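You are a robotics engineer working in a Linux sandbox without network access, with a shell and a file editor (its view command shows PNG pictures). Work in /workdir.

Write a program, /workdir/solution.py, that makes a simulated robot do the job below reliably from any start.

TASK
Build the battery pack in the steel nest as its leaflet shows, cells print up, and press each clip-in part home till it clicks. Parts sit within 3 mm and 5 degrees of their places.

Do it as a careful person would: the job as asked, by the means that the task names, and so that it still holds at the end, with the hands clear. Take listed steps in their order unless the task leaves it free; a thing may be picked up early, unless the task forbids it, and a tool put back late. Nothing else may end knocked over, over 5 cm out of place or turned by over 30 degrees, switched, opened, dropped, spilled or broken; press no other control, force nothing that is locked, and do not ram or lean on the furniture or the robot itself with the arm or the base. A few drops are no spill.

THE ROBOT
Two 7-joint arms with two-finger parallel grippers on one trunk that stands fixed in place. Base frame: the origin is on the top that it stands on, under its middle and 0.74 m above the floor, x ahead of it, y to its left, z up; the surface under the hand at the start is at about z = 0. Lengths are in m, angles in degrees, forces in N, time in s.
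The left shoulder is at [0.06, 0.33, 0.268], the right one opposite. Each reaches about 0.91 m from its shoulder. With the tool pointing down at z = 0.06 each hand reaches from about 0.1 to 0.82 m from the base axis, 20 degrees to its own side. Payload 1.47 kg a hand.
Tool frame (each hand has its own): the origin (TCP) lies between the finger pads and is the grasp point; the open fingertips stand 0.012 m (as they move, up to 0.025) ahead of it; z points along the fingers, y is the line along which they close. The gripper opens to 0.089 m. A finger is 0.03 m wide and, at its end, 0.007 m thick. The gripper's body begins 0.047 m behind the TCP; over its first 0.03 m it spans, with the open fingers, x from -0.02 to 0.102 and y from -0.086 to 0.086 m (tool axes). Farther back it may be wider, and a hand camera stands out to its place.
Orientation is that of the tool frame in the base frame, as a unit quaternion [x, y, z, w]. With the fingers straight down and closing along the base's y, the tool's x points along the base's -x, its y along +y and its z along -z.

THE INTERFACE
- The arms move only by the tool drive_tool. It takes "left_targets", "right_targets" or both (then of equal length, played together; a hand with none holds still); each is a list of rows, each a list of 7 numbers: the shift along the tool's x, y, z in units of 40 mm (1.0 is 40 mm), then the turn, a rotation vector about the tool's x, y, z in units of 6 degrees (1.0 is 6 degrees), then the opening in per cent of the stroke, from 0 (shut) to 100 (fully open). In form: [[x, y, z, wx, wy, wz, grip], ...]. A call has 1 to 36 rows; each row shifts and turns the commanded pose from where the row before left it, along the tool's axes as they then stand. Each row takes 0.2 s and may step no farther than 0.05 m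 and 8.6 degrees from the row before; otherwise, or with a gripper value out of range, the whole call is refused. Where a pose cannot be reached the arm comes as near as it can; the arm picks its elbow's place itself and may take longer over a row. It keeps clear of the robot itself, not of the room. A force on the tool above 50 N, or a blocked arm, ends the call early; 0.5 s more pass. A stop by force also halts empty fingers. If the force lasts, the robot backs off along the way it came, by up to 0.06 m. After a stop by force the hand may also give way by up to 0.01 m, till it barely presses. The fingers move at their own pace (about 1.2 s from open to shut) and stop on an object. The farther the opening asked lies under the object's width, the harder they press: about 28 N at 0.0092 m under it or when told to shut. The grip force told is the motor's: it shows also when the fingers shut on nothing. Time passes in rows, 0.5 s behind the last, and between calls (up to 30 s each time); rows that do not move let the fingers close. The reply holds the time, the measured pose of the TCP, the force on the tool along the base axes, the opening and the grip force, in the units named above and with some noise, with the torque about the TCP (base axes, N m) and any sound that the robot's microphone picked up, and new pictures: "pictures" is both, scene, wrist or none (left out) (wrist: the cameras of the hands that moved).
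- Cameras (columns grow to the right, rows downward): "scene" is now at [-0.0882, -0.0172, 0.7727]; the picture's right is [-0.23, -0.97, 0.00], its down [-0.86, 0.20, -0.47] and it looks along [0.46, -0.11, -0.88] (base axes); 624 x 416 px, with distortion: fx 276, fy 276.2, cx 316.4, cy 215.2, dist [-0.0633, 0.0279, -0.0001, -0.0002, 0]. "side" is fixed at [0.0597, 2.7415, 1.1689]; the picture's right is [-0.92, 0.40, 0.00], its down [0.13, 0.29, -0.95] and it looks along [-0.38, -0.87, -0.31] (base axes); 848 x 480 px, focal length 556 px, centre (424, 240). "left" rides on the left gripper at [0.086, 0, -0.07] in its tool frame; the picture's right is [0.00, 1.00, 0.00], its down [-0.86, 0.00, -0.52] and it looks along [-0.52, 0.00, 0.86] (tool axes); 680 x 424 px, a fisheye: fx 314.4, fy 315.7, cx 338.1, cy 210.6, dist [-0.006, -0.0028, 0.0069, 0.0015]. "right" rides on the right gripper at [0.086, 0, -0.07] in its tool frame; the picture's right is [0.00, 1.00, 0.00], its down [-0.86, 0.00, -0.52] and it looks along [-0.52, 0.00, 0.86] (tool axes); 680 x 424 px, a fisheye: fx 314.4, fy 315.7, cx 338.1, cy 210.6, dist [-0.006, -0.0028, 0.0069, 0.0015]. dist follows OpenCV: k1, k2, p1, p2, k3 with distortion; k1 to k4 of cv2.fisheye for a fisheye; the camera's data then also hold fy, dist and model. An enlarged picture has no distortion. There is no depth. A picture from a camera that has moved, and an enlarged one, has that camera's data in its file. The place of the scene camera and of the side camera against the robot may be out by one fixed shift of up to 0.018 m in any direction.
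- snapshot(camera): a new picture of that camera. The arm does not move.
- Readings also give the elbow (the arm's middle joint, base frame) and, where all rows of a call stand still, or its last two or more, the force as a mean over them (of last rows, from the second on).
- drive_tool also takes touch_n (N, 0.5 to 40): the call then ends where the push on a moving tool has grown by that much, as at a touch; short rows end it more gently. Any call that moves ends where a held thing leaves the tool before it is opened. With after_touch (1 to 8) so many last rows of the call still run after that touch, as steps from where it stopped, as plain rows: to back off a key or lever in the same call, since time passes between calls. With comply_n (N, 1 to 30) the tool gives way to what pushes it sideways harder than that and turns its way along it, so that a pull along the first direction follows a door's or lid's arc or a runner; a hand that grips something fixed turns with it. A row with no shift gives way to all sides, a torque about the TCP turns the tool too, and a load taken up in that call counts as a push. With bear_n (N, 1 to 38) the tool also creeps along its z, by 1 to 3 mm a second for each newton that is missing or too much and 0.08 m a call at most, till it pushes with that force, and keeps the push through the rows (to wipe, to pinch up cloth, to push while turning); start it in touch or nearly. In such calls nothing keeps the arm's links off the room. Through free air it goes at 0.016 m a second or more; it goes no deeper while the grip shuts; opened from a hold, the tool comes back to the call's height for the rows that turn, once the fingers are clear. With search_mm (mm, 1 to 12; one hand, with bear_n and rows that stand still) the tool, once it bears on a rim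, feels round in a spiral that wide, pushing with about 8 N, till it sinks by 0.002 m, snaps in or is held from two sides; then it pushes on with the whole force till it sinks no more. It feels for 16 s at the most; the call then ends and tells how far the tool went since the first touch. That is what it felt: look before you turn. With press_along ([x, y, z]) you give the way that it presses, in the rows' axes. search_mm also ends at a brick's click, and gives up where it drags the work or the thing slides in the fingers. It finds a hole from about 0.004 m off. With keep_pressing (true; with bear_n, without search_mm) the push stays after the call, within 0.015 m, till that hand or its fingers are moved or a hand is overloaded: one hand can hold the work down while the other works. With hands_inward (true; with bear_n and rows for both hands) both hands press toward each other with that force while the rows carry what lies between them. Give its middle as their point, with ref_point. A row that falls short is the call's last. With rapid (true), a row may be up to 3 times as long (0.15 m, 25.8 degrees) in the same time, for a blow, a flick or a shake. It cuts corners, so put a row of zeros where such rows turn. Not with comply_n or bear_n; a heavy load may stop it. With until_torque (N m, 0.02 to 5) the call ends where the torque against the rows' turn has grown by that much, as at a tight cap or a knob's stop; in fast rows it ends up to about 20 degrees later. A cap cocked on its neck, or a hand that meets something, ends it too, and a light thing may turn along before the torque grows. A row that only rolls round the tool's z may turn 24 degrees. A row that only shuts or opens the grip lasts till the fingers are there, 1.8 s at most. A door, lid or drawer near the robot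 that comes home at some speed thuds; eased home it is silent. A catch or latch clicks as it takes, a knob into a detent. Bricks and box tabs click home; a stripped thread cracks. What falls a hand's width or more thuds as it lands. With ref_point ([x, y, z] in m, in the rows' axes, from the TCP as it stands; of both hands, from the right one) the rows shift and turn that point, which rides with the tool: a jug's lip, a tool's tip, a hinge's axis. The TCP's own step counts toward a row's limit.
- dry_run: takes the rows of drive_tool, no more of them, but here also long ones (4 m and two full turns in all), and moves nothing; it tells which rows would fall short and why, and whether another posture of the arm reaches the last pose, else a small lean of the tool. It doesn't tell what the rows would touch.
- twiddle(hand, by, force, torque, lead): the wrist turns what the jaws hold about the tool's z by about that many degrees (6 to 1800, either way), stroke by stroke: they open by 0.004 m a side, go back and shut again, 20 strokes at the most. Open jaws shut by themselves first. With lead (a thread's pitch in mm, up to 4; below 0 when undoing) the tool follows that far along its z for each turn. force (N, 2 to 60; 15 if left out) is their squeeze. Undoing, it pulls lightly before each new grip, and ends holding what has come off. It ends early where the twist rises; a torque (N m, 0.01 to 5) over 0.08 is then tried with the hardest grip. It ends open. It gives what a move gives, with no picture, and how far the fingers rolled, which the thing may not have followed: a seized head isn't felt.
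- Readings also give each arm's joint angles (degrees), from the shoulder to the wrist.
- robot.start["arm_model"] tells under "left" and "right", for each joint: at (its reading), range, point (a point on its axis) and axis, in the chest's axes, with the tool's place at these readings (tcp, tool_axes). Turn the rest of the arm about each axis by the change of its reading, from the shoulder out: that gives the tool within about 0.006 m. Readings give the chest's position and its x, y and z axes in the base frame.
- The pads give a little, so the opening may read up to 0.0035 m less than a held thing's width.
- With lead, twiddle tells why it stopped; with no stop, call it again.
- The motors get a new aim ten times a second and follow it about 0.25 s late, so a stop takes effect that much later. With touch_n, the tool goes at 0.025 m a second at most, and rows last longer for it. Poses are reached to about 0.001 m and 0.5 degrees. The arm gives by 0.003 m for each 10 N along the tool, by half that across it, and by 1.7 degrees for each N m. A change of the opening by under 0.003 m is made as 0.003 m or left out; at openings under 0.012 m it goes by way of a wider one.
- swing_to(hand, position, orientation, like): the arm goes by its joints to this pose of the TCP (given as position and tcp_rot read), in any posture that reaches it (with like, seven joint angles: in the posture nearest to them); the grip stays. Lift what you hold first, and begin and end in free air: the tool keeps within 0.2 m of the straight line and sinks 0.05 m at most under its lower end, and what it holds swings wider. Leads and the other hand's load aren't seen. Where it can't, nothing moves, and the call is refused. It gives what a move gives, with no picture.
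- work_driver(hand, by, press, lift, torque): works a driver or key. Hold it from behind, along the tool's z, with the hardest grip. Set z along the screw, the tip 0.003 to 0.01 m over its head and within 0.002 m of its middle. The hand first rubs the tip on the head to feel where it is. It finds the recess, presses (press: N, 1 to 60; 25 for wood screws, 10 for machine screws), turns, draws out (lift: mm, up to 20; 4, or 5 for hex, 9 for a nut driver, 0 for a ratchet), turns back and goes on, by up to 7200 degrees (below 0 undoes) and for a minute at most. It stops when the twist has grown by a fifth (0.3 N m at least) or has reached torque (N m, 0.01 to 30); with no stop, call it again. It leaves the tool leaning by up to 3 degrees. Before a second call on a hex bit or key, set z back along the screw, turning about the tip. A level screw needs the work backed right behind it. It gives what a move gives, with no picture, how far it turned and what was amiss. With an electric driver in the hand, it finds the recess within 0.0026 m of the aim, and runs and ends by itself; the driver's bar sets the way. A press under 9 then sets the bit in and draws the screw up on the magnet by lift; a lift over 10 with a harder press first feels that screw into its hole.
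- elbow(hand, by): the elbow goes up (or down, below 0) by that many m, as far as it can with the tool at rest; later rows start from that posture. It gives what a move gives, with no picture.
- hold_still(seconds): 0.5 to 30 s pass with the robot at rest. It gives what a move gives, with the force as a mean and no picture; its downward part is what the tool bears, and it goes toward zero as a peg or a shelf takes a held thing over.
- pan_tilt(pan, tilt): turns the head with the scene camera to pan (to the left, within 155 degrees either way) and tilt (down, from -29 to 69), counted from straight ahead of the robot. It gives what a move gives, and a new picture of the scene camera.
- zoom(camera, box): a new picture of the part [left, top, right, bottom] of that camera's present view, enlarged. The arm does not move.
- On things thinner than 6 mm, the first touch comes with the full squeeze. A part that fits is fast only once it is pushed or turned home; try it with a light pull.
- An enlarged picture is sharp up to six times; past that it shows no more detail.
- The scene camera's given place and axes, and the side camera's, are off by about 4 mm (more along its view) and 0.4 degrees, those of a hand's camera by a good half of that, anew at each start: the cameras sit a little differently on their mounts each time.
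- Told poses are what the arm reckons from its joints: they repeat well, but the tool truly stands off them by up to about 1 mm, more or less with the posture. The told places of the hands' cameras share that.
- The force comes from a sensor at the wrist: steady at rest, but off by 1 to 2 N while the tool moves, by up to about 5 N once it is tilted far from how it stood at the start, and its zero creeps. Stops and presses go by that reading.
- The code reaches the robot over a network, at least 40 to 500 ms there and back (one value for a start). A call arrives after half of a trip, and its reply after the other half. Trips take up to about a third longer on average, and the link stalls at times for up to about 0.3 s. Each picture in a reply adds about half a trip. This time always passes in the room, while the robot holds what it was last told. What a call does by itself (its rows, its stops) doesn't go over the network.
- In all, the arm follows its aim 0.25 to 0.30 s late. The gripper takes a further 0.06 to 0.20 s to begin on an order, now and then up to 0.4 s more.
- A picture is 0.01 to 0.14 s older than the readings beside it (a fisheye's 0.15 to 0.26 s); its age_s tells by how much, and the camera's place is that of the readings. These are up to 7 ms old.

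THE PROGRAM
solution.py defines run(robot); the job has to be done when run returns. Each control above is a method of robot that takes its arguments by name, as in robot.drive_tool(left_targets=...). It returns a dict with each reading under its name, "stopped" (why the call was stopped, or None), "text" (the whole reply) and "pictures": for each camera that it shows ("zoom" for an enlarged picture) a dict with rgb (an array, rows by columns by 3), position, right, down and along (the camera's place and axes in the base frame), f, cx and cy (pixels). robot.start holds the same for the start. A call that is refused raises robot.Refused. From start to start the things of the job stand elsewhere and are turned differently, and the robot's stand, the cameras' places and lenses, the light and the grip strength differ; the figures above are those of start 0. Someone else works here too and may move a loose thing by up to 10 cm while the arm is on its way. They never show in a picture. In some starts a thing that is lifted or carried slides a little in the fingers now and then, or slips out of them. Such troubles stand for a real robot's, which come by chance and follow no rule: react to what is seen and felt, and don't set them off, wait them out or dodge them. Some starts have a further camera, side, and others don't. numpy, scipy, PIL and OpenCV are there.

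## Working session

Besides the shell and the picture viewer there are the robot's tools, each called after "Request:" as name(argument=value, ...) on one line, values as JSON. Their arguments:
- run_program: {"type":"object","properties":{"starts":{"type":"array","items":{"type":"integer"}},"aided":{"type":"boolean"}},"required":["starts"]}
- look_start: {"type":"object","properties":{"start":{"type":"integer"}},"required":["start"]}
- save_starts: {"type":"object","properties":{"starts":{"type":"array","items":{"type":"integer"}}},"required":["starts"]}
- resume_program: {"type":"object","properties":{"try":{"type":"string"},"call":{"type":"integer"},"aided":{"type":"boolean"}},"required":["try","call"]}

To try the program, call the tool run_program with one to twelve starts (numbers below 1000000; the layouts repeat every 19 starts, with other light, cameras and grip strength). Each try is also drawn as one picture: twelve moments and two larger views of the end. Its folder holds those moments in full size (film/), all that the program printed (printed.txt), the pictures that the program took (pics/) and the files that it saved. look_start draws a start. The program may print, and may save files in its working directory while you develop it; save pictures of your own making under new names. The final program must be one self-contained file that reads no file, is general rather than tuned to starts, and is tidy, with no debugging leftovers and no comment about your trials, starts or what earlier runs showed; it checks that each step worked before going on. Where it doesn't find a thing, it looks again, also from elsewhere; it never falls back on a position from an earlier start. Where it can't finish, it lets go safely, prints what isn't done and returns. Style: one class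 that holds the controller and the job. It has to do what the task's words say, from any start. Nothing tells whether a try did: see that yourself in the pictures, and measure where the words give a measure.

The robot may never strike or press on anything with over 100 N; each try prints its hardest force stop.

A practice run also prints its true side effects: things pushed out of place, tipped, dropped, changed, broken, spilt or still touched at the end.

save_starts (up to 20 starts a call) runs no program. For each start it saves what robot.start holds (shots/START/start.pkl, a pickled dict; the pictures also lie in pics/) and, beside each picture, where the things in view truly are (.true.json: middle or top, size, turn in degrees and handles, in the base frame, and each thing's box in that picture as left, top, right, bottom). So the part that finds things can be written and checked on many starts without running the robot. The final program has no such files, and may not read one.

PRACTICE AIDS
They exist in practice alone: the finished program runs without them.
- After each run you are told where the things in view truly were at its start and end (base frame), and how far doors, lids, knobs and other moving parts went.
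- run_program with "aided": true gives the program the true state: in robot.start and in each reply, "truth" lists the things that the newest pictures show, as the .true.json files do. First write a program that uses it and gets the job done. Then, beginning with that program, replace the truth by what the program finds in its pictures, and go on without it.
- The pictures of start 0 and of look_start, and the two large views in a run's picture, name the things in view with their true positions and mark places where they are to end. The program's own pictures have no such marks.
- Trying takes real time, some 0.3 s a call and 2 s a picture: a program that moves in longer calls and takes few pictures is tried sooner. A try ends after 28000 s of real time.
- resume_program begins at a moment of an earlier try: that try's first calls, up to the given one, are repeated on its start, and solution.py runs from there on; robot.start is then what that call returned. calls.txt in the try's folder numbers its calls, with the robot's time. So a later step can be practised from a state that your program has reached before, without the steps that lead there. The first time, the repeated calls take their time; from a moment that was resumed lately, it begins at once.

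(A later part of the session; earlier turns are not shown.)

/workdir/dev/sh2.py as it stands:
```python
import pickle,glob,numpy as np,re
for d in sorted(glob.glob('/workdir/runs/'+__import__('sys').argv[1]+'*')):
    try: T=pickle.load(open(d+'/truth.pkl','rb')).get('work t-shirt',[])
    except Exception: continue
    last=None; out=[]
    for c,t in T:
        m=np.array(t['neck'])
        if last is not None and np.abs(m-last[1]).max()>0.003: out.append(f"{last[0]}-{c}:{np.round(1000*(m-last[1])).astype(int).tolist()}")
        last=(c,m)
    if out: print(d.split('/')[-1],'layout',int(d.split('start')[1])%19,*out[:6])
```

Request:
run_program(starts=[137,140,144,147,106,118], aided=true)

```text
start 137: the program ran to its end; ended at 2854 s after 1347 calls; force stops 0; side effects: none; picture: runs/046_start137/film.png
truly, at the start (base frame, m): pack chassis middle [0.175, 0.112, 0.022], turned -45.0 degrees; pack cell middle [0.159, -0.115, 0.01], turned 160.0 degrees; spacer pad middle [0.448, -0.074, 0.01], turned -79.0 degrees; pack cell middle [0.299, -0.241, 0.013], turned -90.0 degrees; protection board middle [0.447, -0.24, 0.021], turned -90.0 degrees; tab bridge middle [0.224, -0.244, 0.013], turned -141.0 degrees; terminal block middle [0.367, -0.33, 0.025], turned -90.0 degrees; fuse middle [0.496, -0.322, 0.003], turned 86.0 degrees; pack cover middle [0.382, 0.068, 0.023], turned 165.0 degrees; terminal cap middle [0.419, -0.337, 0.014], turned 25.0 degrees; pack kit board middle [0.335, -0.08, 0.008], turned -90.0 degrees; assembly nest middle [0.27, -0.08, 0.018], turned -90.0 degrees; new anvil middle [0.365, 0.25, 0.019], turned -90.0 degrees; anvil holder middle [0.365, 0.25, 0.005], turned -90.0 degrees; pack leaflet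 middle [0.628, -0.153, 0.133], turned -89.0 degrees; stop bar middle [0.293, 0.4, 0.096], turned -90.0 degrees
truly, at the end (base frame, m): pack chassis middle [0.271, -0.079, 0.038], turned -90.0 degrees; pack cell middle [0.271, -0.054, 0.051], turned -90.0 degrees; spacer pad middle [0.272, -0.05, 0.043], turned -90.0 degrees; pack cell middle [0.271, -0.053, 0.036], turned -90.0 degrees; protection board middle [0.271, -0.127, 0.039], turned -90.0 degrees; tab bridge middle [0.271, -0.101, 0.043], turned -91.0 degrees; terminal block middle [0.271, -0.135, 0.053], turned -90.0 degrees; fuse middle [0.271, -0.118, 0.047], turned 90.0 degrees; pack cover middle [0.271, -0.079, 0.046], turned -90.0 degrees; terminal cap middle [0.271, -0.135, 0.068], turned 90.0 degrees; folded work t-shirt middle [0.124, -0.829, 0.029], turned -89.0 degrees; work t-shirt middle [0.134, -0.544, 0.046], its own corners (two of the hem, then the upper outer ends) [[0.092, -0.641, 0.002], [0.11, -0.61, 0.002], [0.174, -0.641, 0.031], [0.16, -0.639, 0.004]], the middle of its top edge [0.156, -0.485, 0.079], 12% lying open; folded work t-shirt middle [0.141, -0.824, 0.009], turned -91.0 degrees; stop bar middle [0.293, 0.4, 0.096], turned -90.0 degrees; upper die shoe middle [0.287, 0.4, 0.073], turned -90.0 degrees; knurled nut middle [0.242, 0.4, 0.055], turned -90.0 degrees
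calls 1347 real 3738s home 10 clicks 6

start 140: the program ran to its end; ended at 1867 s after 1153 calls; force stops 0; side effects: none; picture: runs/046_start140/film.png
truly, at the start (base frame, m): pack chassis middle [0.2, 0.113, 0.023], turned -113.0 degrees; pack cell middle [0.136, -0.211, 0.005], turned 169.0 degrees; spacer pad middle [0.365, -0.196, 0.016], turned -53.0 degrees; pack cell middle [0.299, -0.241, 0.013], turned -90.0 degrees; protection board middle [0.447, -0.24, 0.021], turned -90.0 degrees; tab bridge middle [0.195, -0.313, 0.013], turned 178.0 degrees; terminal block middle [0.462, -0.367, 0.012], turned -90.0 degrees; fuse middle [0.319, -0.336, 0.011], turned 68.0 degrees; pack cover middle [0.45, 0.033, 0.023], turned -72.0 degrees; terminal cap middle [0.494, -0.319, 0.01], turned -152.0 degrees; pack leaflet middle [0.645, -0.128, 0.133], turned -87.0 degrees; pack kit board middle [0.335, -0.08, 0.008], turned -90.0 degrees; assembly nest middle [0.27, -0.08, 0.018], turned -90.0 degrees; new anvil middle [0.365, 0.25, 0.019], turned -90.0 degrees; anvil holder middle [0.365, 0.25, 0.005], turned -90.0 degrees; work t-shirt middle [0.134, -0.544, 0.046], its own corners (two of the hem, then the upper outer ends) [[0.092, -0.641, 0.002], [0.11, -0.61, 0.002], [0.173, -0.641, 0.031], [0.16, -0.639, 0.004]], the middle of its top edge [0.156, -0.485, 0.079], 12% lying open
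truly, at the end (base frame, m): pack chassis middle [0.271, -0.079, 0.038], turned -90.0 degrees; pack cell middle [0.271, -0.053, 0.051], turned -90.0 degrees; spacer pad middle [0.271, -0.05, 0.043], turned -90.0 degrees; pack cell middle [0.271, -0.054, 0.036], turned -90.0 degrees; protection board middle [0.271, -0.127, 0.039], turned -91.0 degrees; tab bridge middle [0.271, -0.101, 0.043], turned -90.0 degrees; terminal block middle [0.271, -0.135, 0.053], turned -91.0 degrees; fuse middle [0.271, -0.118, 0.047], turned 90.0 degrees; pack cover middle [0.271, -0.079, 0.046], turned -90.0 degrees; terminal cap middle [0.271, -0.135, 0.068], turned -91.0 degrees; folded work t-shirt middle [0.124, -0.829, 0.029], turned -89.0 degrees; work t-shirt middle [0.134, -0.544, 0.046], its own corners (two of the hem, then the upper outer ends) [[0.092, -0.641, 0.002], [0.11, -0.61, 0.002], [0.173, -0.641, 0.031], [0.16, -0.639, 0.004]], the middle of its top edge [0.156, -0.485, 0.079], 12% lying open; folded work t-shirt middle [0.141, -0.824, 0.009], turned -91.0 degrees; stop bar middle [0.293, 0.4, 0.096], turned -90.0 degrees; upper die shoe middle [0.287, 0.4, 0.073], turned -90.0 degrees; knurled nut middle [0.242, 0.4, 0.055], turned -90.0 degrees
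calls 1153 real 2681s home 10 clicks 6

start 144: the program ran to its end; ended at 1774 s after 1090 calls; force stops 0; side effects: none; picture: runs/046_start144/film.png
truly, at the start (base frame, m): pack chassis middle [0.175, 0.036, 0.022], turned 12.0 degrees; pack cell middle [0.213, -0.339, 0.013], turned 85.0 degrees; spacer pad middle [0.416, -0.087, 0.01], turned -168.0 degrees; pack cell middle [0.301, -0.276, 0.013], turned 40.0 degrees; protection board middle [0.447, -0.29, 0.021], turned -90.0 degrees; tab bridge middle [0.129, -0.225, 0.005], turned 174.0 degrees; terminal block middle [0.367, -0.38, 0.025], turned -90.0 degrees; fuse middle [0.493, -0.391, 0.007], turned -25.0 degrees; pack cover middle [0.369, 0.094, 0.023], turned 83.0 degrees; terminal cap middle [0.457, -0.416, 0.011], turned 34.0 degrees; new anvil middle [0.365, 0.2, 0.019], turned -90.0 degrees; anvil holder middle [0.365, 0.2, 0.005], turned -90.0 degrees; pack kit board middle [0.335, -0.13, 0.008], turned -90.0 degrees; assembly nest middle [0.27, -0.13, 0.018], turned -90.0 degrees; stop bar middle [0.293, 0.35, 0.096], turned -90.0 degrees; pack leaflet middle [0.657, -0.123, 0.133], turned -86.0 degrees
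truly, at the end (base frame, m): pack chassis middle [0.271, -0.13, 0.038], turned -90.0 degrees; pack cell middle [0.271, -0.105, 0.036], turned -90.0 degrees; spacer pad middle [0.271, -0.102, 0.043], turned -90.0 degrees; pack cell middle [0.271, -0.105, 0.051], turned -90.0 degrees; protection board middle [0.271, -0.178, 0.039], turned -90.0 degrees; tab bridge middle [0.271, -0.152, 0.043], turned -90.0 degrees; terminal block middle [0.271, -0.186, 0.053], turned -90.0 degrees; fuse middle [0.271, -0.169, 0.047], turned 90.0 degrees; pack cover middle [0.271, -0.13, 0.046], turned -90.0 degrees; terminal cap middle [0.271, -0.186, 0.068], turned -90.0 degrees; work t-shirt middle [0.134, -0.594, 0.046], its own corners (two of the hem, then the upper outer ends) [[0.092, -0.691, 0.002], [0.11, -0.66, 0.002], [0.173, -0.691, 0.031], [0.16, -0.689, 0.004]], the middle of its top edge [0.156, -0.535, 0.079], 12% lying open; folded work t-shirt middle [0.124, -0.879, 0.029], turned -89.0 degrees; folded work t-shirt middle [0.141, -0.874, 0.009], turned -91.0 degrees
calls 1090 real 2597s home 10 clicks 6

start 147: the program ran to its end; ended at 2533 s after 1301 calls; force stops 0; side effects: none; picture: runs/046_start147/film.png
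truly, at the start (base frame, m): pack chassis middle [0.263, 0.21, 0.022], turned 52.0 degrees; pack cell middle [0.185, -0.233, 0.013], turned 37.0 degrees; spacer pad middle [0.395, -0.143, 0.01], turned 78.0 degrees; pack cell middle [0.299, -0.241, 0.013], turned -90.0 degrees; protection board middle [0.447, -0.24, 0.021], turned -90.0 degrees; tab bridge middle [0.199, -0.401, 0.005], turned 153.0 degrees; terminal block middle [0.328, -0.332, 0.014], turned -156.0 degrees; fuse middle [0.351, -0.365, 0.007], turned -90.0 degrees; pack cover middle [0.405, 0.009, 0.023], turned 62.0 degrees; terminal cap middle [0.475, -0.342, 0.014], turned 21.0 degrees; new anvil middle [0.365, 0.25, 0.019], turned -90.0 degrees; anvil holder middle [0.365, 0.25, 0.005], turned -90.0 degrees; pack kit board middle [0.335, -0.08, 0.008], turned -90.0 degrees; assembly nest middle [0.27, -0.08, 0.018], turned -90.0 degrees; stop bar middle [0.293, 0.4, 0.096], turned -90.0 degrees; pack leaflet middle [0.65, -0.11, 0.133], turned -83.0 degrees
truly, at the end (base frame, m): pack chassis middle [0.271, -0.079, 0.038], turned -90.0 degrees; pack cell middle [0.271, -0.054, 0.051], turned -90.0 degrees; spacer pad middle [0.271, -0.051, 0.043], turned 90.0 degrees; pack cell middle [0.272, -0.054, 0.036], turned -90.0 degrees; protection board middle [0.271, -0.127, 0.039], turned -90.0 degrees; tab bridge middle [0.271, -0.101, 0.043], turned -90.0 degrees; terminal block middle [0.271, -0.135, 0.053], turned 90.0 degrees; fuse middle [0.271, -0.118, 0.047], turned -91.0 degrees; pack cover middle [0.271, -0.079, 0.046], turned -90.0 degrees; terminal cap middle [0.271, -0.135, 0.068], turned 90.0 degrees; folded work t-shirt middle [0.124, -0.829, 0.029], turned -89.0 degrees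; work t-shirt middle [0.134, -0.544, 0.046], its own corners (two of the hem, then the upper outer ends) [[0.092, -0.641, 0.002], [0.11, -0.61, 0.002], [0.174, -0.641, 0.031], [0.16, -0.639, 0.004]], the middle of its top edge [0.156, -0.485, 0.079], 12% lying open; folded work t-shirt middle [0.141, -0.824, 0.009], turned -91.0 degrees; stop bar middle [0.293, 0.4, 0.096], turned -90.0 degrees; upper die shoe middle [0.287, 0.4, 0.073], turned -90.0 degrees; knurled nut middle [0.242, 0.4, 0.055], turned -90.0 degrees
calls 1301 real 3451s home 10 clicks 6

start 106: the program ran to its end; ended at 1507 s after 896 calls; force stops 0; side effects: none; picture: runs/046_start106/film.png
truly, at the start (base frame, m): pack chassis middle [0.175, 0.036, 0.022], turned 12.0 degrees; pack cell middle [0.213, -0.339, 0.013], turned 85.0 degrees; spacer pad middle [0.416, -0.087, 0.01], turned -168.0 degrees; pack cell middle [0.301, -0.276, 0.013], turned 40.0 degrees; protection board middle [0.447, -0.29, 0.021], turned -90.0 degrees; tab bridge middle [0.129, -0.225, 0.005], turned 174.0 degrees; terminal block middle [0.367, -0.38, 0.025], turned -90.0 degrees; fuse middle [0.493, -0.391, 0.007], turned -25.0 degrees; pack cover middle [0.369, 0.094, 0.023], turned 83.0 degrees; terminal cap middle [0.457, -0.416, 0.011], turned 34.0 degrees; pack leaflet middle [0.657, -0.123, 0.133], turned -86.0 degrees; pack kit board middle [0.335, -0.13, 0.008], turned -90.0 degrees; assembly nest middle [0.27, -0.13, 0.018], turned -90.0 degrees; new anvil middle [0.365, 0.2, 0.019], turned -90.0 degrees; anvil holder middle [0.365, 0.2, 0.005], turned -90.0 degrees; work t-shirt middle [0.134, -0.594, 0.046], its own corners (two of the hem, then the upper outer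 ends) [[0.092, -0.691, 0.002], [0.11, -0.66, 0.002], [0.174, -0.691, 0.031], [0.16, -0.689, 0.004]], the middle of its top edge [0.156, -0.535, 0.079], 12% lying open
truly, at the end (base frame, m): pack chassis middle [0.271, -0.13, 0.038], turned -90.0 degrees; pack cell middle [0.271, -0.105, 0.051], turned -90.0 degrees; spacer pad middle [0.271, -0.102, 0.043], turned -90.0 degrees; pack cell middle [0.271, -0.105, 0.036], turned -90.0 degrees; protection board middle [0.271, -0.178, 0.039], turned -90.0 degrees; terminal block middle [0.271, -0.186, 0.053], turned -89.0 degrees; fuse middle [0.271, -0.169, 0.047], turned 91.0 degrees; pack cover middle [0.271, -0.13, 0.046], turned -90.0 degrees; terminal cap middle [0.271, -0.186, 0.068], turned -89.0 degrees; work t-shirt middle [0.134, -0.594, 0.046], its own corners (two of the hem, then the upper outer ends) [[0.092, -0.691, 0.002], [0.11, -0.66, 0.002], [0.174, -0.691, 0.031], [0.16, -0.689, 0.004]], the middle of its top edge [0.156, -0.535, 0.079], 12% lying open; folded work t-shirt middle [0.124, -0.879, 0.029], turned -89.0 degrees; folded work t-shirt middle [0.141, -0.874, 0.009], turned -91.0 degrees
calls 896 real 2204s home 10 clicks 6

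start 118: the program ran to its end; ended at 1541 s after 838 calls; force stops 0; side effects: none; picture: runs/046_start118/film.png
truly, at the start (base frame, m): pack chassis middle [0.175, 0.112, 0.022], turned -45.0 degrees; pack cell middle [0.159, -0.115, 0.01], turned 160.0 degrees; spacer pad middle [0.448, -0.074, 0.01], turned -79.0 degrees; pack cell middle [0.299, -0.241, 0.013], turned -90.0 degrees; protection board middle [0.447, -0.24, 0.021], turned -90.0 degrees; tab bridge middle [0.224, -0.244, 0.013], turned -141.0 degrees; terminal block middle [0.367, -0.33, 0.025], turned -90.0 degrees; fuse middle [0.496, -0.322, 0.003], turned 86.0 degrees; pack cover middle [0.382, 0.068, 0.023], turned 165.0 degrees; terminal cap middle [0.419, -0.337, 0.014], turned 25.0 degrees; pack leaflet middle [0.628, -0.153, 0.133], turned -89.0 degrees; pack kit board middle [0.335, -0.08, 0.008], turned -90.0 degrees; assembly nest middle [0.27, -0.08, 0.018], turned -90.0 degrees; new anvil middle [0.365, 0.25, 0.019], turned -90.0 degrees; anvil holder middle [0.365, 0.25, 0.005], turned -90.0 degrees; stop bar middle [0.293, 0.4, 0.096], turned -90.0 degrees
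truly, at the end (base frame, m): pack chassis middle [0.271, -0.079, 0.038], turned -90.0 degrees; pack cell middle [0.271, -0.054, 0.051], turned -90.0 degrees; spacer pad middle [0.272, -0.051, 0.043], turned -90.0 degrees; pack cell middle [0.271, -0.054, 0.036], turned -90.0 degrees; protection board middle [0.271, -0.127, 0.039], turned -90.0 degrees; tab bridge middle [0.271, -0.101, 0.043], turned -90.0 degrees; terminal block middle [0.271, -0.135, 0.053], turned -90.0 degrees; fuse middle [0.271, -0.118, 0.047], turned -91.0 degrees; pack cover middle [0.271, -0.079, 0.046], turned -90.0 degrees; terminal cap middle [0.271, -0.135, 0.068], turned 90.0 degrees; folded work t-shirt middle [0.124, -0.829, 0.029], turned -89.0 degrees; work t-shirt middle [0.134, -0.544, 0.046], its own corners (two of the hem, then the upper outer ends) [[0.092, -0.641, 0.002], [0.11, -0.61, 0.002], [0.174, -0.641, 0.031], [0.16, -0.639, 0.004]], the middle of its top edge [0.156, -0.485, 0.079], 12% lying open; folded work t-shirt middle [0.141, -0.824, 0.009], turned -91.0 degrees; stop bar middle [0.293, 0.4, 0.096], turned -90.0 degrees; upper die shoe middle [0.287, 0.4, 0.073], turned -90.0 degrees; knurled nut middle [0.242, 0.4, 0.055], turned -90.0 degrees
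calls 838 real 2184s home 10 clicks 6
```

```bash
cd /workdir/dev; cp final_045.py ../solution.py; sed -i "s#sorted(glob.glob('/workdir/runs/03\[5-9\]\*')+glob.glob('/workdir/runs/04\[2-4\]\*'))#sorted(glob.glob('/workdir/runs/'+__import__('sys').argv[1]+'*'))#" sh2.py; python sh2.py 046; for d in ../runs/046*; do echo "$(basename $d): lifts $(grep -ac LIFT $d/log.txt) low $(grep -ac ELBOW $d/log.txt) min $(grep -ah ELBOW $d/log.txt | sed -E 's/.*ELBOW \[ *([-0-9.]+) +([-0-9.]+) +([-0-9.]+) *\].*/\3/' | sort -n | head -1) dry $(grep -ac 'dry:' $d/log.txt) travelfail $(grep -ac 'travel(.*False' $d/log.txt)"; done; grep -ah LIFT ../runs/046*/log.txt | awk '{print $3}' | tr '\n' ' ' | cut -c1-1500
```

```text
046_start106: lifts 3 low 0 min  dry 28 travelfail 1
046_start118: lifts 8 low 0 min  dry 0 travelfail 0
046_start137: lifts 16 low 0 min  dry 0 travelfail 0
046_start140: lifts 4 low 0 min  dry 0 travelfail 0
046_start144: lifts 24 low 0 min  dry 12 travelfail 0
046_start147: lifts 25 low 0 min  dry 0 travelfail 0
463->498 425->489 427->560 426->426 426->426 430->435 435->435 411->547 469->484 420->543 325->550 423->423 423->423 353->535 458->553 389->556 426->482 464->465 463->463 465->465 465->465 424->479 369->553 393->540 397->524 401->535 458->485 455->481 458->492 408->434 431->431 442->497 448->491 452->489 461->486 462->463 464->464 424->429 437->437 407->407 407->407 418->455 455->455 398->544 429->429 434->434 451->451 451->451 458->458 458->458 408->408 408->408 451->451 451->451 450->556 457->472 434->479 457->492 400->401 382->390 327->493 422->422 385->421 420->420 423->423 453->453 452->452 400->401 401->401 408->494 416->494 441->441 442->442 450->455 465->465 391->391 391->391 429->429 429->429 395->538 
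```

```bash
cd /workdir; md5sum solution.py dev/final_045.py; cd runs; for d in 046_*; do echo "$d: $(grep -ac 'left the tool' $d/log.txt) slips"; awk '/^install\(/{if(n)printf "%s:%d/%d ", k,n,s; k=$0; sub(/install\(/,"",k); sub(/\).*/,"",k); n=0; s=0} /best_plan/{n++} /survey\(/{s++} END{printf "%s:%d/%d\n",k,n,s}' $d/log.txt; done; grep -a "best_plan\|left the tool\|<pick\|<bring\|<insert\|-> False\|LOST" 046_start137/log.txt | sed 's/^ *//' | cut -c1-120 | head -60
```

```text
893930f1fc9769cd3ffd7a869a3fdb41  solution.py
893930f1fc9769cd3ffd7a869a3fdb41  dev/final_045.py
046_start106: 0 slips
chassis:1/0 protection board:1/0 cell:1/0 spacer pad:1/0 cell:2/0 tab bridge:2/0 terminal block:1/0 fuse:3/0 cover:1/0 terminal cap:1/0
046_start118: 0 slips
chassis:1/0 protection board:1/0 cell:1/0 spacer pad:2/0 cell:1/0 tab bridge:1/0 terminal block:1/0 fuse:5/0 cover:1/0 terminal cap:1/0
046_start137: 3 slips
chassis:1/0 protection board:1/0 cell:1/0 spacer pad:1/0 cell:1/0 tab bridge:4/0 terminal block:1/0 fuse:12/2 cover:1/0 terminal cap:1/0
046_start140: 6 slips
chassis:1/0 protection board:1/0 cell:5/0 spacer pad:1/0 cell:1/0 tab bridge:2/0 terminal block:2/0 fuse:4/0 cover:1/0 terminal cap:2/0
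046_start144: 2 slips
chassis:1/0 protection board:1/0 cell:1/0 spacer pad:1/0 cell:1/0 tab bridge:2/0 terminal block:1/0 fuse:7/0 cover:1/0 terminal cap:1/0
046_start147: 3 slips
chassis:1/0 protection board:1/0 cell:2/0 spacer pad:1/0 cell:2/0 tab bridge:3/0 terminal block:2/0 fuse:8/0 cover:1/0 terminal cap:1/0
spot(cell) -> False [  49.4 -115.4   37.3]r[-21.5 -92.1 -13.1]
best_plan(chassis) -> right SEAT cost0.3 w53.9 lean6/0 tip[0.  0.  1.8]
best_plan(protection board) -> right SEAT cost1.6 w40.8 lean0/0 tip[-2.   0.  -2.1]
best_plan(cell) -> right SEAT cost0.5 w35.9 lean0/0 tip[3.1 0.  4. ]
best_plan(spacer pad) -> right SEAT cost1.0 w36.0 lean0/0 tip[0.  0.  0.5]
best_plan(cell) -> right SEAT cost1.3 w35.9 lean7/0 tip[3.1 0.  4. ]
best_plan(tab bridge) -> right SEAT cost7.5 w28.0 lean20/70 tip[ 0.8  0.  20.4]
#321 drive {} p[ 243.6 -201.4   98.4] F[ 0.4 -0.7  0.5] gap22.0 g0 stopped in row 14 (right hand): the held thing left t
<measure_load -> False [-21.5  -0.   31.3]r[  0.4 110.5   0.2]
<bring -> False
<bring -> False
best_plan(tab bridge) -> right rough cost10.9 w24.0 lean20/20 tip[-2.6 -5.5 11.6]
best_plan(tab bridge) -> right stand cost7.4 w28.0 lean55/35 tip[-8.5  0.   9.7]
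best_plan(tab bridge) -> right SEAT cost1.1 w28.0 lean5/5 tip[10.1  0.  10.4]
best_plan(terminal block) -> right SEAT cost0.2 w12.0 lean0/0 tip[ 0.   0.  24.6]
best_plan(fuse) -> right rough cost15.5 w19.0 lean20/20 tip[-3.8 14.6  9.2]
#581 drive {} p[ 478.1 -276.8  108.1] F[-0.2 -0.9  0.8] gap7.9 g0 stopped in row 6 (right hand): the held thing left the
<measure_load -> False [15.   9.2 22.6]r[ 77.6 -54.3  54.3]
<bring -> False
<bring -> False
spot(fuse) -> False None
best_plan(fuse) -> right rough cost19.2 w23.0 lean0/0 tip[ 2.  -0.1  9.6]
<pick -> False
best_plan(fuse) -> right holder cost21.7 w19.0 lean55/35 tip[-10.8   0.    7.1]
<pick -> False
best_plan(fuse) -> right rough cost21.9 w20.0 lean0/0 tip[-1.6 -0.   9.2]
best_plan(fuse) -> right holder cost9.3 w19.0 lean60/30 tip[-11.5   0.    9.2]
best_plan(fuse) -> right SEAT cost3.2 w19.0 lean10/10 tip[-11.2   0.   14.8]
#785 drive {} p[ 313.  -231.5   96.2] F[ 0.  -1.3 -0.2] gap7.9 g0 stopped in row 8 (right hand): the held thing left the
<measure_load -> False [-19.7  -0.5  42.3]r[  2.2 149.6   2.1]
<bring -> False
<bring -> False
spot(fuse) -> False [175.   87.4   5.3]r[  28.7 -103.1   18.1]
best_plan(fuse) -> right rough cost12.9 w19.0 lean0/0 tip[ 1.6 -0.  12.2]
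best_plan(fuse) -> right holder cost9.2 w19.0 lean60/30 tip[-11.5   0.    9.2]
best_plan(fuse) -> right SEAT cost3.3 w19.0 lean5/5 tip[-11.6   0.   14.7]
<inspect -> None LOST
spot(fuse) -> False [49.1  6.5 59.9]r[  15.5    7.6 -176.8]
spot(fuse) -> False None
spot(fuse) -> False [37.5  3.  36.1]r[-13.9  28.7   1.5]
best_plan(fuse) -> right rough cost13.0 w23.0 lean0/0 tip[ 8.3 -3.   6.8]
best_plan(fuse) -> right holder cost9.7 w19.0 lean60/30 tip[-11.5   0.    9.2]
best_plan(fuse) -> right SEAT cost3.3 w19.0 lean5/5 tip[-11.6   0.   14.7]
best_plan(cover) -> right SEAT cost0.4 w53.9 lean0/0 tip[-0.   0.  23.8]
best_plan(terminal cap) -> right SEAT cost0.7 w18.1 lean0/0 tip[ 0.  -0.   4.8]
```

```bash
cd /workdir/runs; n=$(grep -an "inspect -> None LOST" 046_start137/log.txt | head -1 | cut -d: -f1); sed -n "$((n-42)),$((n+2))p" 046_start137/log.txt | sed 's/^ *//' | grep -av "dry:" | cut -c1-150; echo; grep -ac "LOST" 044*/log.txt 046*/log.txt | tr '\n' ' '
```

```text
fit <genexpr> o097 e0.82 c0.98 ev0.59 st0 [ -7.2 101.8  33.1]r[-24.1  90.2  22.7] d[ 0.2 -0.2  0. ]
<measure_load -> True [-5.6  0.  37.6]r[  -0.1 -147.5    0.1]
bring([.]) @890 t2486
fit sight o098 e0.83 c1.00 ev1.05 st1 [250.1  24.8   1.6]r[-0.  -0.1  0.4] d[-0.2 -0.1  1.6]
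fit <genexpr> o099 e0.87 c0.32 ev0.64 st0 [248.5  23.6  16.3]r[ 0.1 -0.6 -0.4] d[0.1 0.6 0.1]
<measure_load -> True [-5.2  0.1 37.2]r[   0.1 -147.9    0.3]
#898 drive {'touch_n': 2.5} p[ 294.6 -306.2   50.6] F[-0.1 -1.2  0. ] gap18.7 g24  
#899 drive {'touch_n': 4} p[ 294.8 -305.5   36.6] F[-0.7 -0.7  0.1] gap18.7 g24 TOUCH 
feel(right) -> 1.03
locate(fuse) @902 t2527
identify o100 e0.83 c1.00 ev0.47 st0 [249.4  25.    1.2]r[ 0.1  1.6 -0. ] mk-0.0
<locate -> True [249.7  24.9   1.2]r[ 0. -0. -0.]
best_plan(fuse) -> right SEAT cost3.3 w19.0 lean5/5 tip[-11.6   0.   14.7]
pick(fuse) @912 t2553
#913 drive {} p[ 326.4 -350.2  103.3] F[ 0.6 -1.2 -0.1] gap26.4 g0  
fit pick o101 e0.85 c0.95 ev0.51 st1 [248.8  25.    0.5]r[-0.  -0.   0.1] d[ 0.1  0.9 -0.7]
#920 drive {'touch_n': 2.5} p[ 295.1 -318.4   45.1] F[ 0.3 -1.4  0.1] gap26.4 g0  
#922 drive {} p[ 295.1 -319.4   44.1] F[ 0.3 -1.4  0. ] gap18.7 g26  
fit <genexpr> o102 e0.88 c0.98 ev0.60 st1 [248.6  25.   33.2]r[-0.1  0.5  0.1] d[0.  0.1 0.8]
<measure_load -> True [12.6 -0.  36.8]r[179.7   0.2  -6.9]
bring([.]) @925 t2584
fit sight o103 e0.80 c0.71 ev1.35 st2 [-1.1  1.1 16.7]r[-0.   0.1  0. ] d[1.1 1.2 1.7]
fit <genexpr> o104 e0.84 c0.89 ev0.57 st0 [39.2  0.6 71.8]r[ 0.   0.3 -0.1] d[-0.1 -0.2  0.2]
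<measure_load -> True [12.8  0.  36.5]r[179.6   0.2  -6.8]
#933 drive {'touch_n': 2.5} p[ 271.4 -107.5  113.8] F[ 0.2 -1.5 -0.2] gap18.7 g26  
#934 drive {'touch_n': 4} p[ 270.3 -107.7   81.5] F[-0.8 -0.6  0. ] gap18.7 g26 TOUCH 
feel(right) -> 7.66
#935 drive {} p[ 270.6 -107.8   80.5] F[-1.4 -1.6  3.1] gap18.7 g26  
#936 drive {} p[ 270.7 -107.7   79.7] F[-1.8 -2.2  5.3] gap18.7 g26  
#937 drive {} p[ 270.5 -107.6   79. ] F[-3.4 -2.1 10.3] gap18.7 g26  
#938 drive {} p[ 270.6 -107.4   78.8] F[-5.6 -3.7 16.5] gap18.7 g26  
#939 drive {} p[ 270.6 -107.4   78.8] F[-6.4 -2.6 18.6] gap18.7 g26  
#940 drive {} p[ 270.7 -107.4   78.8] F[-6.4 -2.5 18.6] gap18.7 g26  
#941 drive {} p[ 270.7 -107.4   78.8] F[-6.1 -0.5 17.7] gap18.7 g26  
#942 drive {} p[ 270.8 -107.5   78.8] F[-7.  -1.3 20.4] gap18.7 g26  
follow_nest() @945 t2677
fit measure_nest o105 e0.80 c0.90 ev1.02 st1 [-0.2  0.9  0.6]r[0.  0.  0.1] d[0.9 0.2 0.6]
<follow_nest -> None [0. 0. 0.]r[ 0.  0. -0.]
inspect(fuse) @958 t2705
fit inspect o106 e0.49 c0.03 ev0.15 st4 [36.8 -1.1 29.2]r[-1.6 -0.5 -0.4]
fit inspect o107 e0.44 c0.15 ev0.10 st4 [36.6 -0.6 29.2]r[0.1 1.  1.1]
fit inspect o108 e0.36 c0.30 ev0.05 st4 [36.2 -0.4 33.9]r[-1.  -0.2 -0.1]
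<inspect -> None LOST
leaves_pack_in_view(fuse) @974 t2743
spot(fuse) -> False [49.1  6.5 59.9]r[  15.5    7.6 -176.8]

044_start76/log.txt:1 044_start77/log.txt:0 044_start78/log.txt:0 044_start79/log.txt:0 044_start80/log.txt:0 044_start81/log.txt:0 044_start82/log.txt:0 044_start83/log.txt:0 046_start106/log.txt:0 046_start118/log.txt:0 046_start137/log.txt:1 046_start140/log.txt:0 046_start144/log.txt:0 046_start147/log.txt:0 
```

```bash
cd /workdir/runs; for d in 046_start144 046_start147 046_start118; do echo $d; sed -n '/^install(fuse/,/^install(cover/p' $d/log.txt | grep -a "best_plan\|left the tool\|<pick\|<insert\|LOST\|<inspect" | sed 's/^ *//; s/best_plan(fuse) -> //; s/drive {} p.*stopped.*/SLIP/' | cut -c1-75 | tr '\n' '|'; echo; done
```

```text
046_start144
right rough cost14.0 w24.0 lean20/20 tip[-4.7 -9.6 16.3]|left holder cost8.9 w19.0 lean55/35 tip[-10.8   0.    7.1]|right SEAT cost3.3 w19.0 lean10/10 tip[11.2  0.  14.8]|#662 SLIP|<inspect -> None [0.4 0.3 0.4]r[-0.1  0.1 -0.2] off0.8,0.6|right rough cost12.7 w19.0 lean0/0 tip[-1.6 -0.   9.2]|left holder cost8.7 w19.0 lean55/35 tip[-10.8   0.    7.1]|#770 SLIP|right holder cost9.1 w19.0 lean55/35 tip[-10.8   0.    7.1]|right SEAT cost3.2 w19.0 lean5/5 tip[-9.6  0.  14.5]|<inspect -> None [0.5 0.3 3.8]r[-0.5  0.9 -0.1] off0.9,3.9|<inspect -> None [0.6 0.4 0.6]r[ 0.6 -0.6 -0.4] off0.8,0.7|
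046_start147
right rough cost15.0 w22.0 lean0/0 tip[-1.8  0.   9.9]|<pick -> False|right rough cost14.8 w24.0 lean0/0 tip[-1.   3.9  4.6]|right holder cost9.1 w19.0 lean60/30 tip[-11.5   0.    9.2]|#821 SLIP|right rough cost14.0 w19.0 lean0/0 tip[-1.5  0.   9.2]|right holder cost9.1 w19.0 lean60/30 tip[-11.5   0.    9.2]|right SEAT cost3.3 w19.0 lean5/5 tip[11.6  0.  14.7]|#939 SLIP|<inspect -> None [-0.6  0.5  0.7]r[0.  0.4 0. ] off0.8,1.1|left holder cost10.3 w19.0 lean55/35 tip[-10.8   0.    7.1]|right SEAT cost3.1 w19.0 lean10/10 tip[-11.2   0.   14.8]|<inspect -> None [-0.3  0.4  4.6]r[-0.3 -8.2 -0.4] off3.1,4.9|<inspect -> None [-0.4  0.6  0.8]r[ 0.4 -1.4 -0.8] off1.1,0.9|
046_start118
right rough cost15.5 w19.0 lean20/20 tip[  3.8 -14.6   9.2]|right holder cost9.5 w19.0 lean55/35 tip[10.8  0.   7.1]|right rough cost14.0 w22.0 lean20/20 tip[ 0.3 -1.6  6.5]|right holder cost9.3 w19.0 lean60/30 tip[11.5  0.   9.2]|right SEAT cost3.1 w19.0 lean10/10 tip[-11.2   0.   14.8]|<inspect -> None [0.6 0.5 4.2]r[-0.7 -4.  -1. ] off1.2,4.5|<inspect -> None [0.6 0.6 0.6]r[ 1.  -0.9 -0.6] off0.9,0.8|
```

```bash
cd /workdir/dev; ls; md5sum ../solution.py final_045.py; wc -l ../solution.py src/*; cat src/90_job.py
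```

```text
a.png
a_dry.py
a_dry2.py
a_dry3.py
b.png
b1.py
b2.py
b3.py
b4.py
base0.py
body_d.pkl
bund.py
bundle.py
cal.pkl
cal2.pkl
core0.py
data.py
dry_feat.pkl
e1.py
e10.py
e2.py
e3.py
e4.py
e5.py
e6.py
e7.py
e8.py
e9.py
ed1.py
ed2.py
ed3.py
ed4.py
ed5.py
ed6.py
edit.py
final_045.py
fit1.py
fit2.py
fits0.pkl
fits1.pkl
harness.py
inhand.pkl
lastopen.py
lg.sh
lst.py
m0.png
m1.png
mc
mc.py
mc_a0.txt
mc_a1.txt
mc_b0.txt
mc_b1.txt
mj.py
mk.py
mkx.sh
ml.py
mlog.py
models0.py
mont.py
o0.txt
o1.txt
old55.py
p1.py
p10.py
p11.py
p12.py
p13.py
p13_0.txt
p13_1.txt
p13f.py
p14.py
p15.py
p16.py
p17.py
p18.py
p19.py
p2.py
p20.py
p21.py
p22.py
p23.py
p24.py
p25.py
p26.py
p3.py
p4.py
p5.py
p6.py
p7.py
p8.py
p9.py
pm.py
pop.py
q1.py
q10.py
q2.py
q3.py
q4.py
q5.py
q6.py
q7.py
q8.py
q9.py
r3.py
rect.py
rect2.py
rp.py
scenes.pkl
sh2.py
shirt.py
src
src_014
src_017
src_022
src_034
src_036
src_037
src_041
src_043
src_044
st1.py
st2.py
st3.py
st4.py
st5.py
st6.py
st7.py
t_body.py
t_collect.py
t_dry.py
t_dry2.py
t_fing.py
t_fuse.py
t_pole.py
t_reach.py
t_tour.py
td1.py
td2.py
td3.py
td4.py
tr.py
u1.py
u2.py
u3.py
u4.py
u5.py
v.txt
white.pkl
893930f1fc9769cd3ffd7a869a3fdb41  ../solution.py
893930f1fc9769cd3ffd7a869a3fdb41  final_045.py
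  1944 ../solution.py
    78 src/00_geometry.py
   297 src/10_shapes.py
   131 src/15_grips.py
   131 src/20_pictures.py
    22 src/30_class.py
   279 src/40_arm.py
    90 src/50_camera.py
   139 src/55_match.py
   203 src/60_find.py
   160 src/70_plan.py
   263 src/80_handle.py
   161 src/90_job.py
  3898 total
    # -------------------------------------------------------------------------------- the job

    def off_seat(self, part):
        """How far each of the part's corners is from its place."""
        shape, seat = part.shape, self.pack() @ part.seat
        offs = [carry(twin, shape.corners) - carry(seat, shape.corners) for twin in alike(part.kind, part.pose)]
        return min(offs, key=norm)

    def in_seat(self, part, allowance=0):
        """Whether the part lies in its seat; a clip-in part may still have to be pressed."""
        if part.pose is None:
            return False
        off = self.off_seat(part)
        sideways = norm(off[:, :2], axis=1)
        if part.kind in SETTING_FORCE:
            sideways *= 1 - 0.03 * part.shape.corners[:, 2]
        return sideways.max() < 2.8 + allowance and off[:, 2].max() < SLACK[part.kind] + 1.2 + allowance

    def inspect(self, part):
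        """Measures the part in the pack against the nest, from two sides. It has no pose then if it isn't there."""
        shape, seat, views = part.shape, self.pack() @ part.seat, []
        pack = placed(self.built(), self.pack()) + placed(shape.solids, seat)
        part.pose, part.last_seen = None, carry(seat, shape.middle[None])[0]
        for attempt in range(4):
            views += filter(None, [self.look_at(part.last_seen, max(70, shape.size / 2 + 25), 230, 35, views)])
            if attempt == 0 or not views:
                continue
            aligned = self.fit(SHAPES["nest"], self.nest, views[-2:], pack, 4, FIXED, MOUNT_PLAY).views
            starts, slack = [shifted(seat, rise * Z) for rise in (0, 2, 4, 7)], (1.5, 1.5, 2, 3, 3, 3)
            match = max((self.fit(shape, start, aligned, self.scenery(), 2.5, slack, FIXED) for start in starts),
                        key=lambda match: match.evidence)
            if match.edges > 0.6 and match.colour > 0.45:
                part.pose = match.pose
            if part.pose is not None or match.edges < 0.35:
                return

    def look_closer(self, part):
        """Inspects a part that was found just off its seat, before it is taken out again for nothing."""
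        found = part.pose
        if self.in_seat(part, allowance=2) and not self.in_seat(part):
            self.inspect(part)
            part.pose = part.pose if self.in_seat(part) else found

    def secure(self, part, clicks):
        """Presses the part if it stands in its socket and hasn't clicked since that count. True if it is home then."""
        if part.clips and self.clicks <= clicks and self.in_seat(part):
            self.press(part)
            self.inspect(part)
        if part.clips:
            part.home = self.clicks > clicks or self.in_seat(part) and self.off_seat(part)[:, 2].mean() < 1
        else:
            part.home = self.in_seat(part)
        if part.home:
            part.pose = self.pack() @ part.seat
        return part.home

    def neighbours(self, part):
        """The loose parts that are thought to lie near this one."""
        loose = [other for other in self.parts if other is not part and not other.home and other.pose is not None]
        return [other for other in loose if norm(self.middle_of(other) - self.middle_of(part))
                < 60 + (other.shape.size + part.shape.size) / 2]

    def install(self, part):
        """Brings the part into its seat, by way of other places if need be, and makes sure that it is home."""
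        blocked, grips = 0, grips_on(part)
        for _ in range(16):
            if blocked > 2 or not self.locate(part):
                break
            self.look_closer(part)
            if self.secure(part, self.clicks):
                break
            if part.pose is None:
                continue
            plan, lying, clicks = self.best_plan(part, grips), part.pose, self.clicks
            if plan is None:
                blocked += 1
                for other in self.neighbours(part):
                    self.locate(other)
                continue
            if not self.move(part, plan) or plan.goal.final and norm(self.off_seat(part)[:, :2].mean(0)) > 1.8:
                self.follow_nest()
            if self.in_seat(part, allowance=2):
                self.inspect(part)
                if self.secure(part, clicks):
                    break
            if plan.goal.final and part.pose is not lying and self.built() and self.leaves_pack_in_view(part):
                blocked += not self.reseat_pack()
        return part.home

    def leaves_pack_in_view(self, part):
        """Looks where the part has got to. False if it is the cover and may be lying on the pack."""
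        seen = self.find_nearby(part)
        return part.kind != "cover" or seen and not self.in_seat(part, allowance=100)

    def reseat_pack(self):
        """Sets the pack so far back into the nest if it has been pushed out. True if it is seen in its seat then.

        For this it counts as one part, taken by its chassis, together with a part that rides on it.
        """
        self.follow_nest()
        parts, pack = self.parts, new_part(*STEPS[0])
        pack.shape, pack.bearing = shape_of(self.built()), self.pack()
        self.parts = [pack] + [part for part in parts if not part.home]
        self.inspect(pack)
        if not self.secure(pack, self.clicks) and self.find_nearby(pack):
            places = [(part, part.seat if part.home else inv(pack.pose) @ part.pose)
                      for part in parts if part.pose is not None]
            aboard = [(part, place) for part, place in places if norm((place - part.seat)[:3, 3]) < 12]
            pack.shape = shape_of([body for part, place in aboard for body in placed(part.shape.solids, place)])
            for part, _ in aboard:
                part.pose = None
            self.install(pack)
            for part, place in aboard:
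                part.pose = (self.pack() if pack.pose is None else pack.pose) @ place
        self.parts = parts
        return pack.home

    def clicks_missing(self):
        return sum(part.clips and part.home for part in self.parts) > self.clicks

    def refasten(self):
        """If something was heard to pop off, presses the clip-in parts again, the latest first, till it is back."""
        for part in reversed(self.parts):
            if self.popped and self.clicks_missing() and part.clips and part.home:
                self.press(part)
        self.popped = False

    def build(self):
        """Finds everything and then installs the parts in the leaflet's order, as long as each one gets home."""
        if not self.find_kit():
            return
        for part in self.survey(self.parts):
            self.locate(part)
        for part in self.parts:
            if not self.install(part):
                return
            self.refasten()
        self.parts[0].home = self.reseat_pack()

    def stand_clear(self):
        """Sets down whatever is still held and takes the hand away from the work."""
        if self.load:
            self.put_away()
        if self.working:
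            self.park(self.working)

    def run(self):
        """Does the job and leaves the hands empty and clear, however far it got."""
        for stage in (self.build, self.stand_clear):
            try:
                stage()
            except (self.robot.Refused, ValueError) as trouble:
                print("Stopped:", trouble)
        left = [part.kind for part in self.parts if not part.home]
        if self.clicks_missing():
            left.append("a clip-in part that isn't clicked home")
        print("Not done: " + ", ".join(left) if left else "The pack is built.")


def run(robot):
    PackBuilder(robot).run()
```

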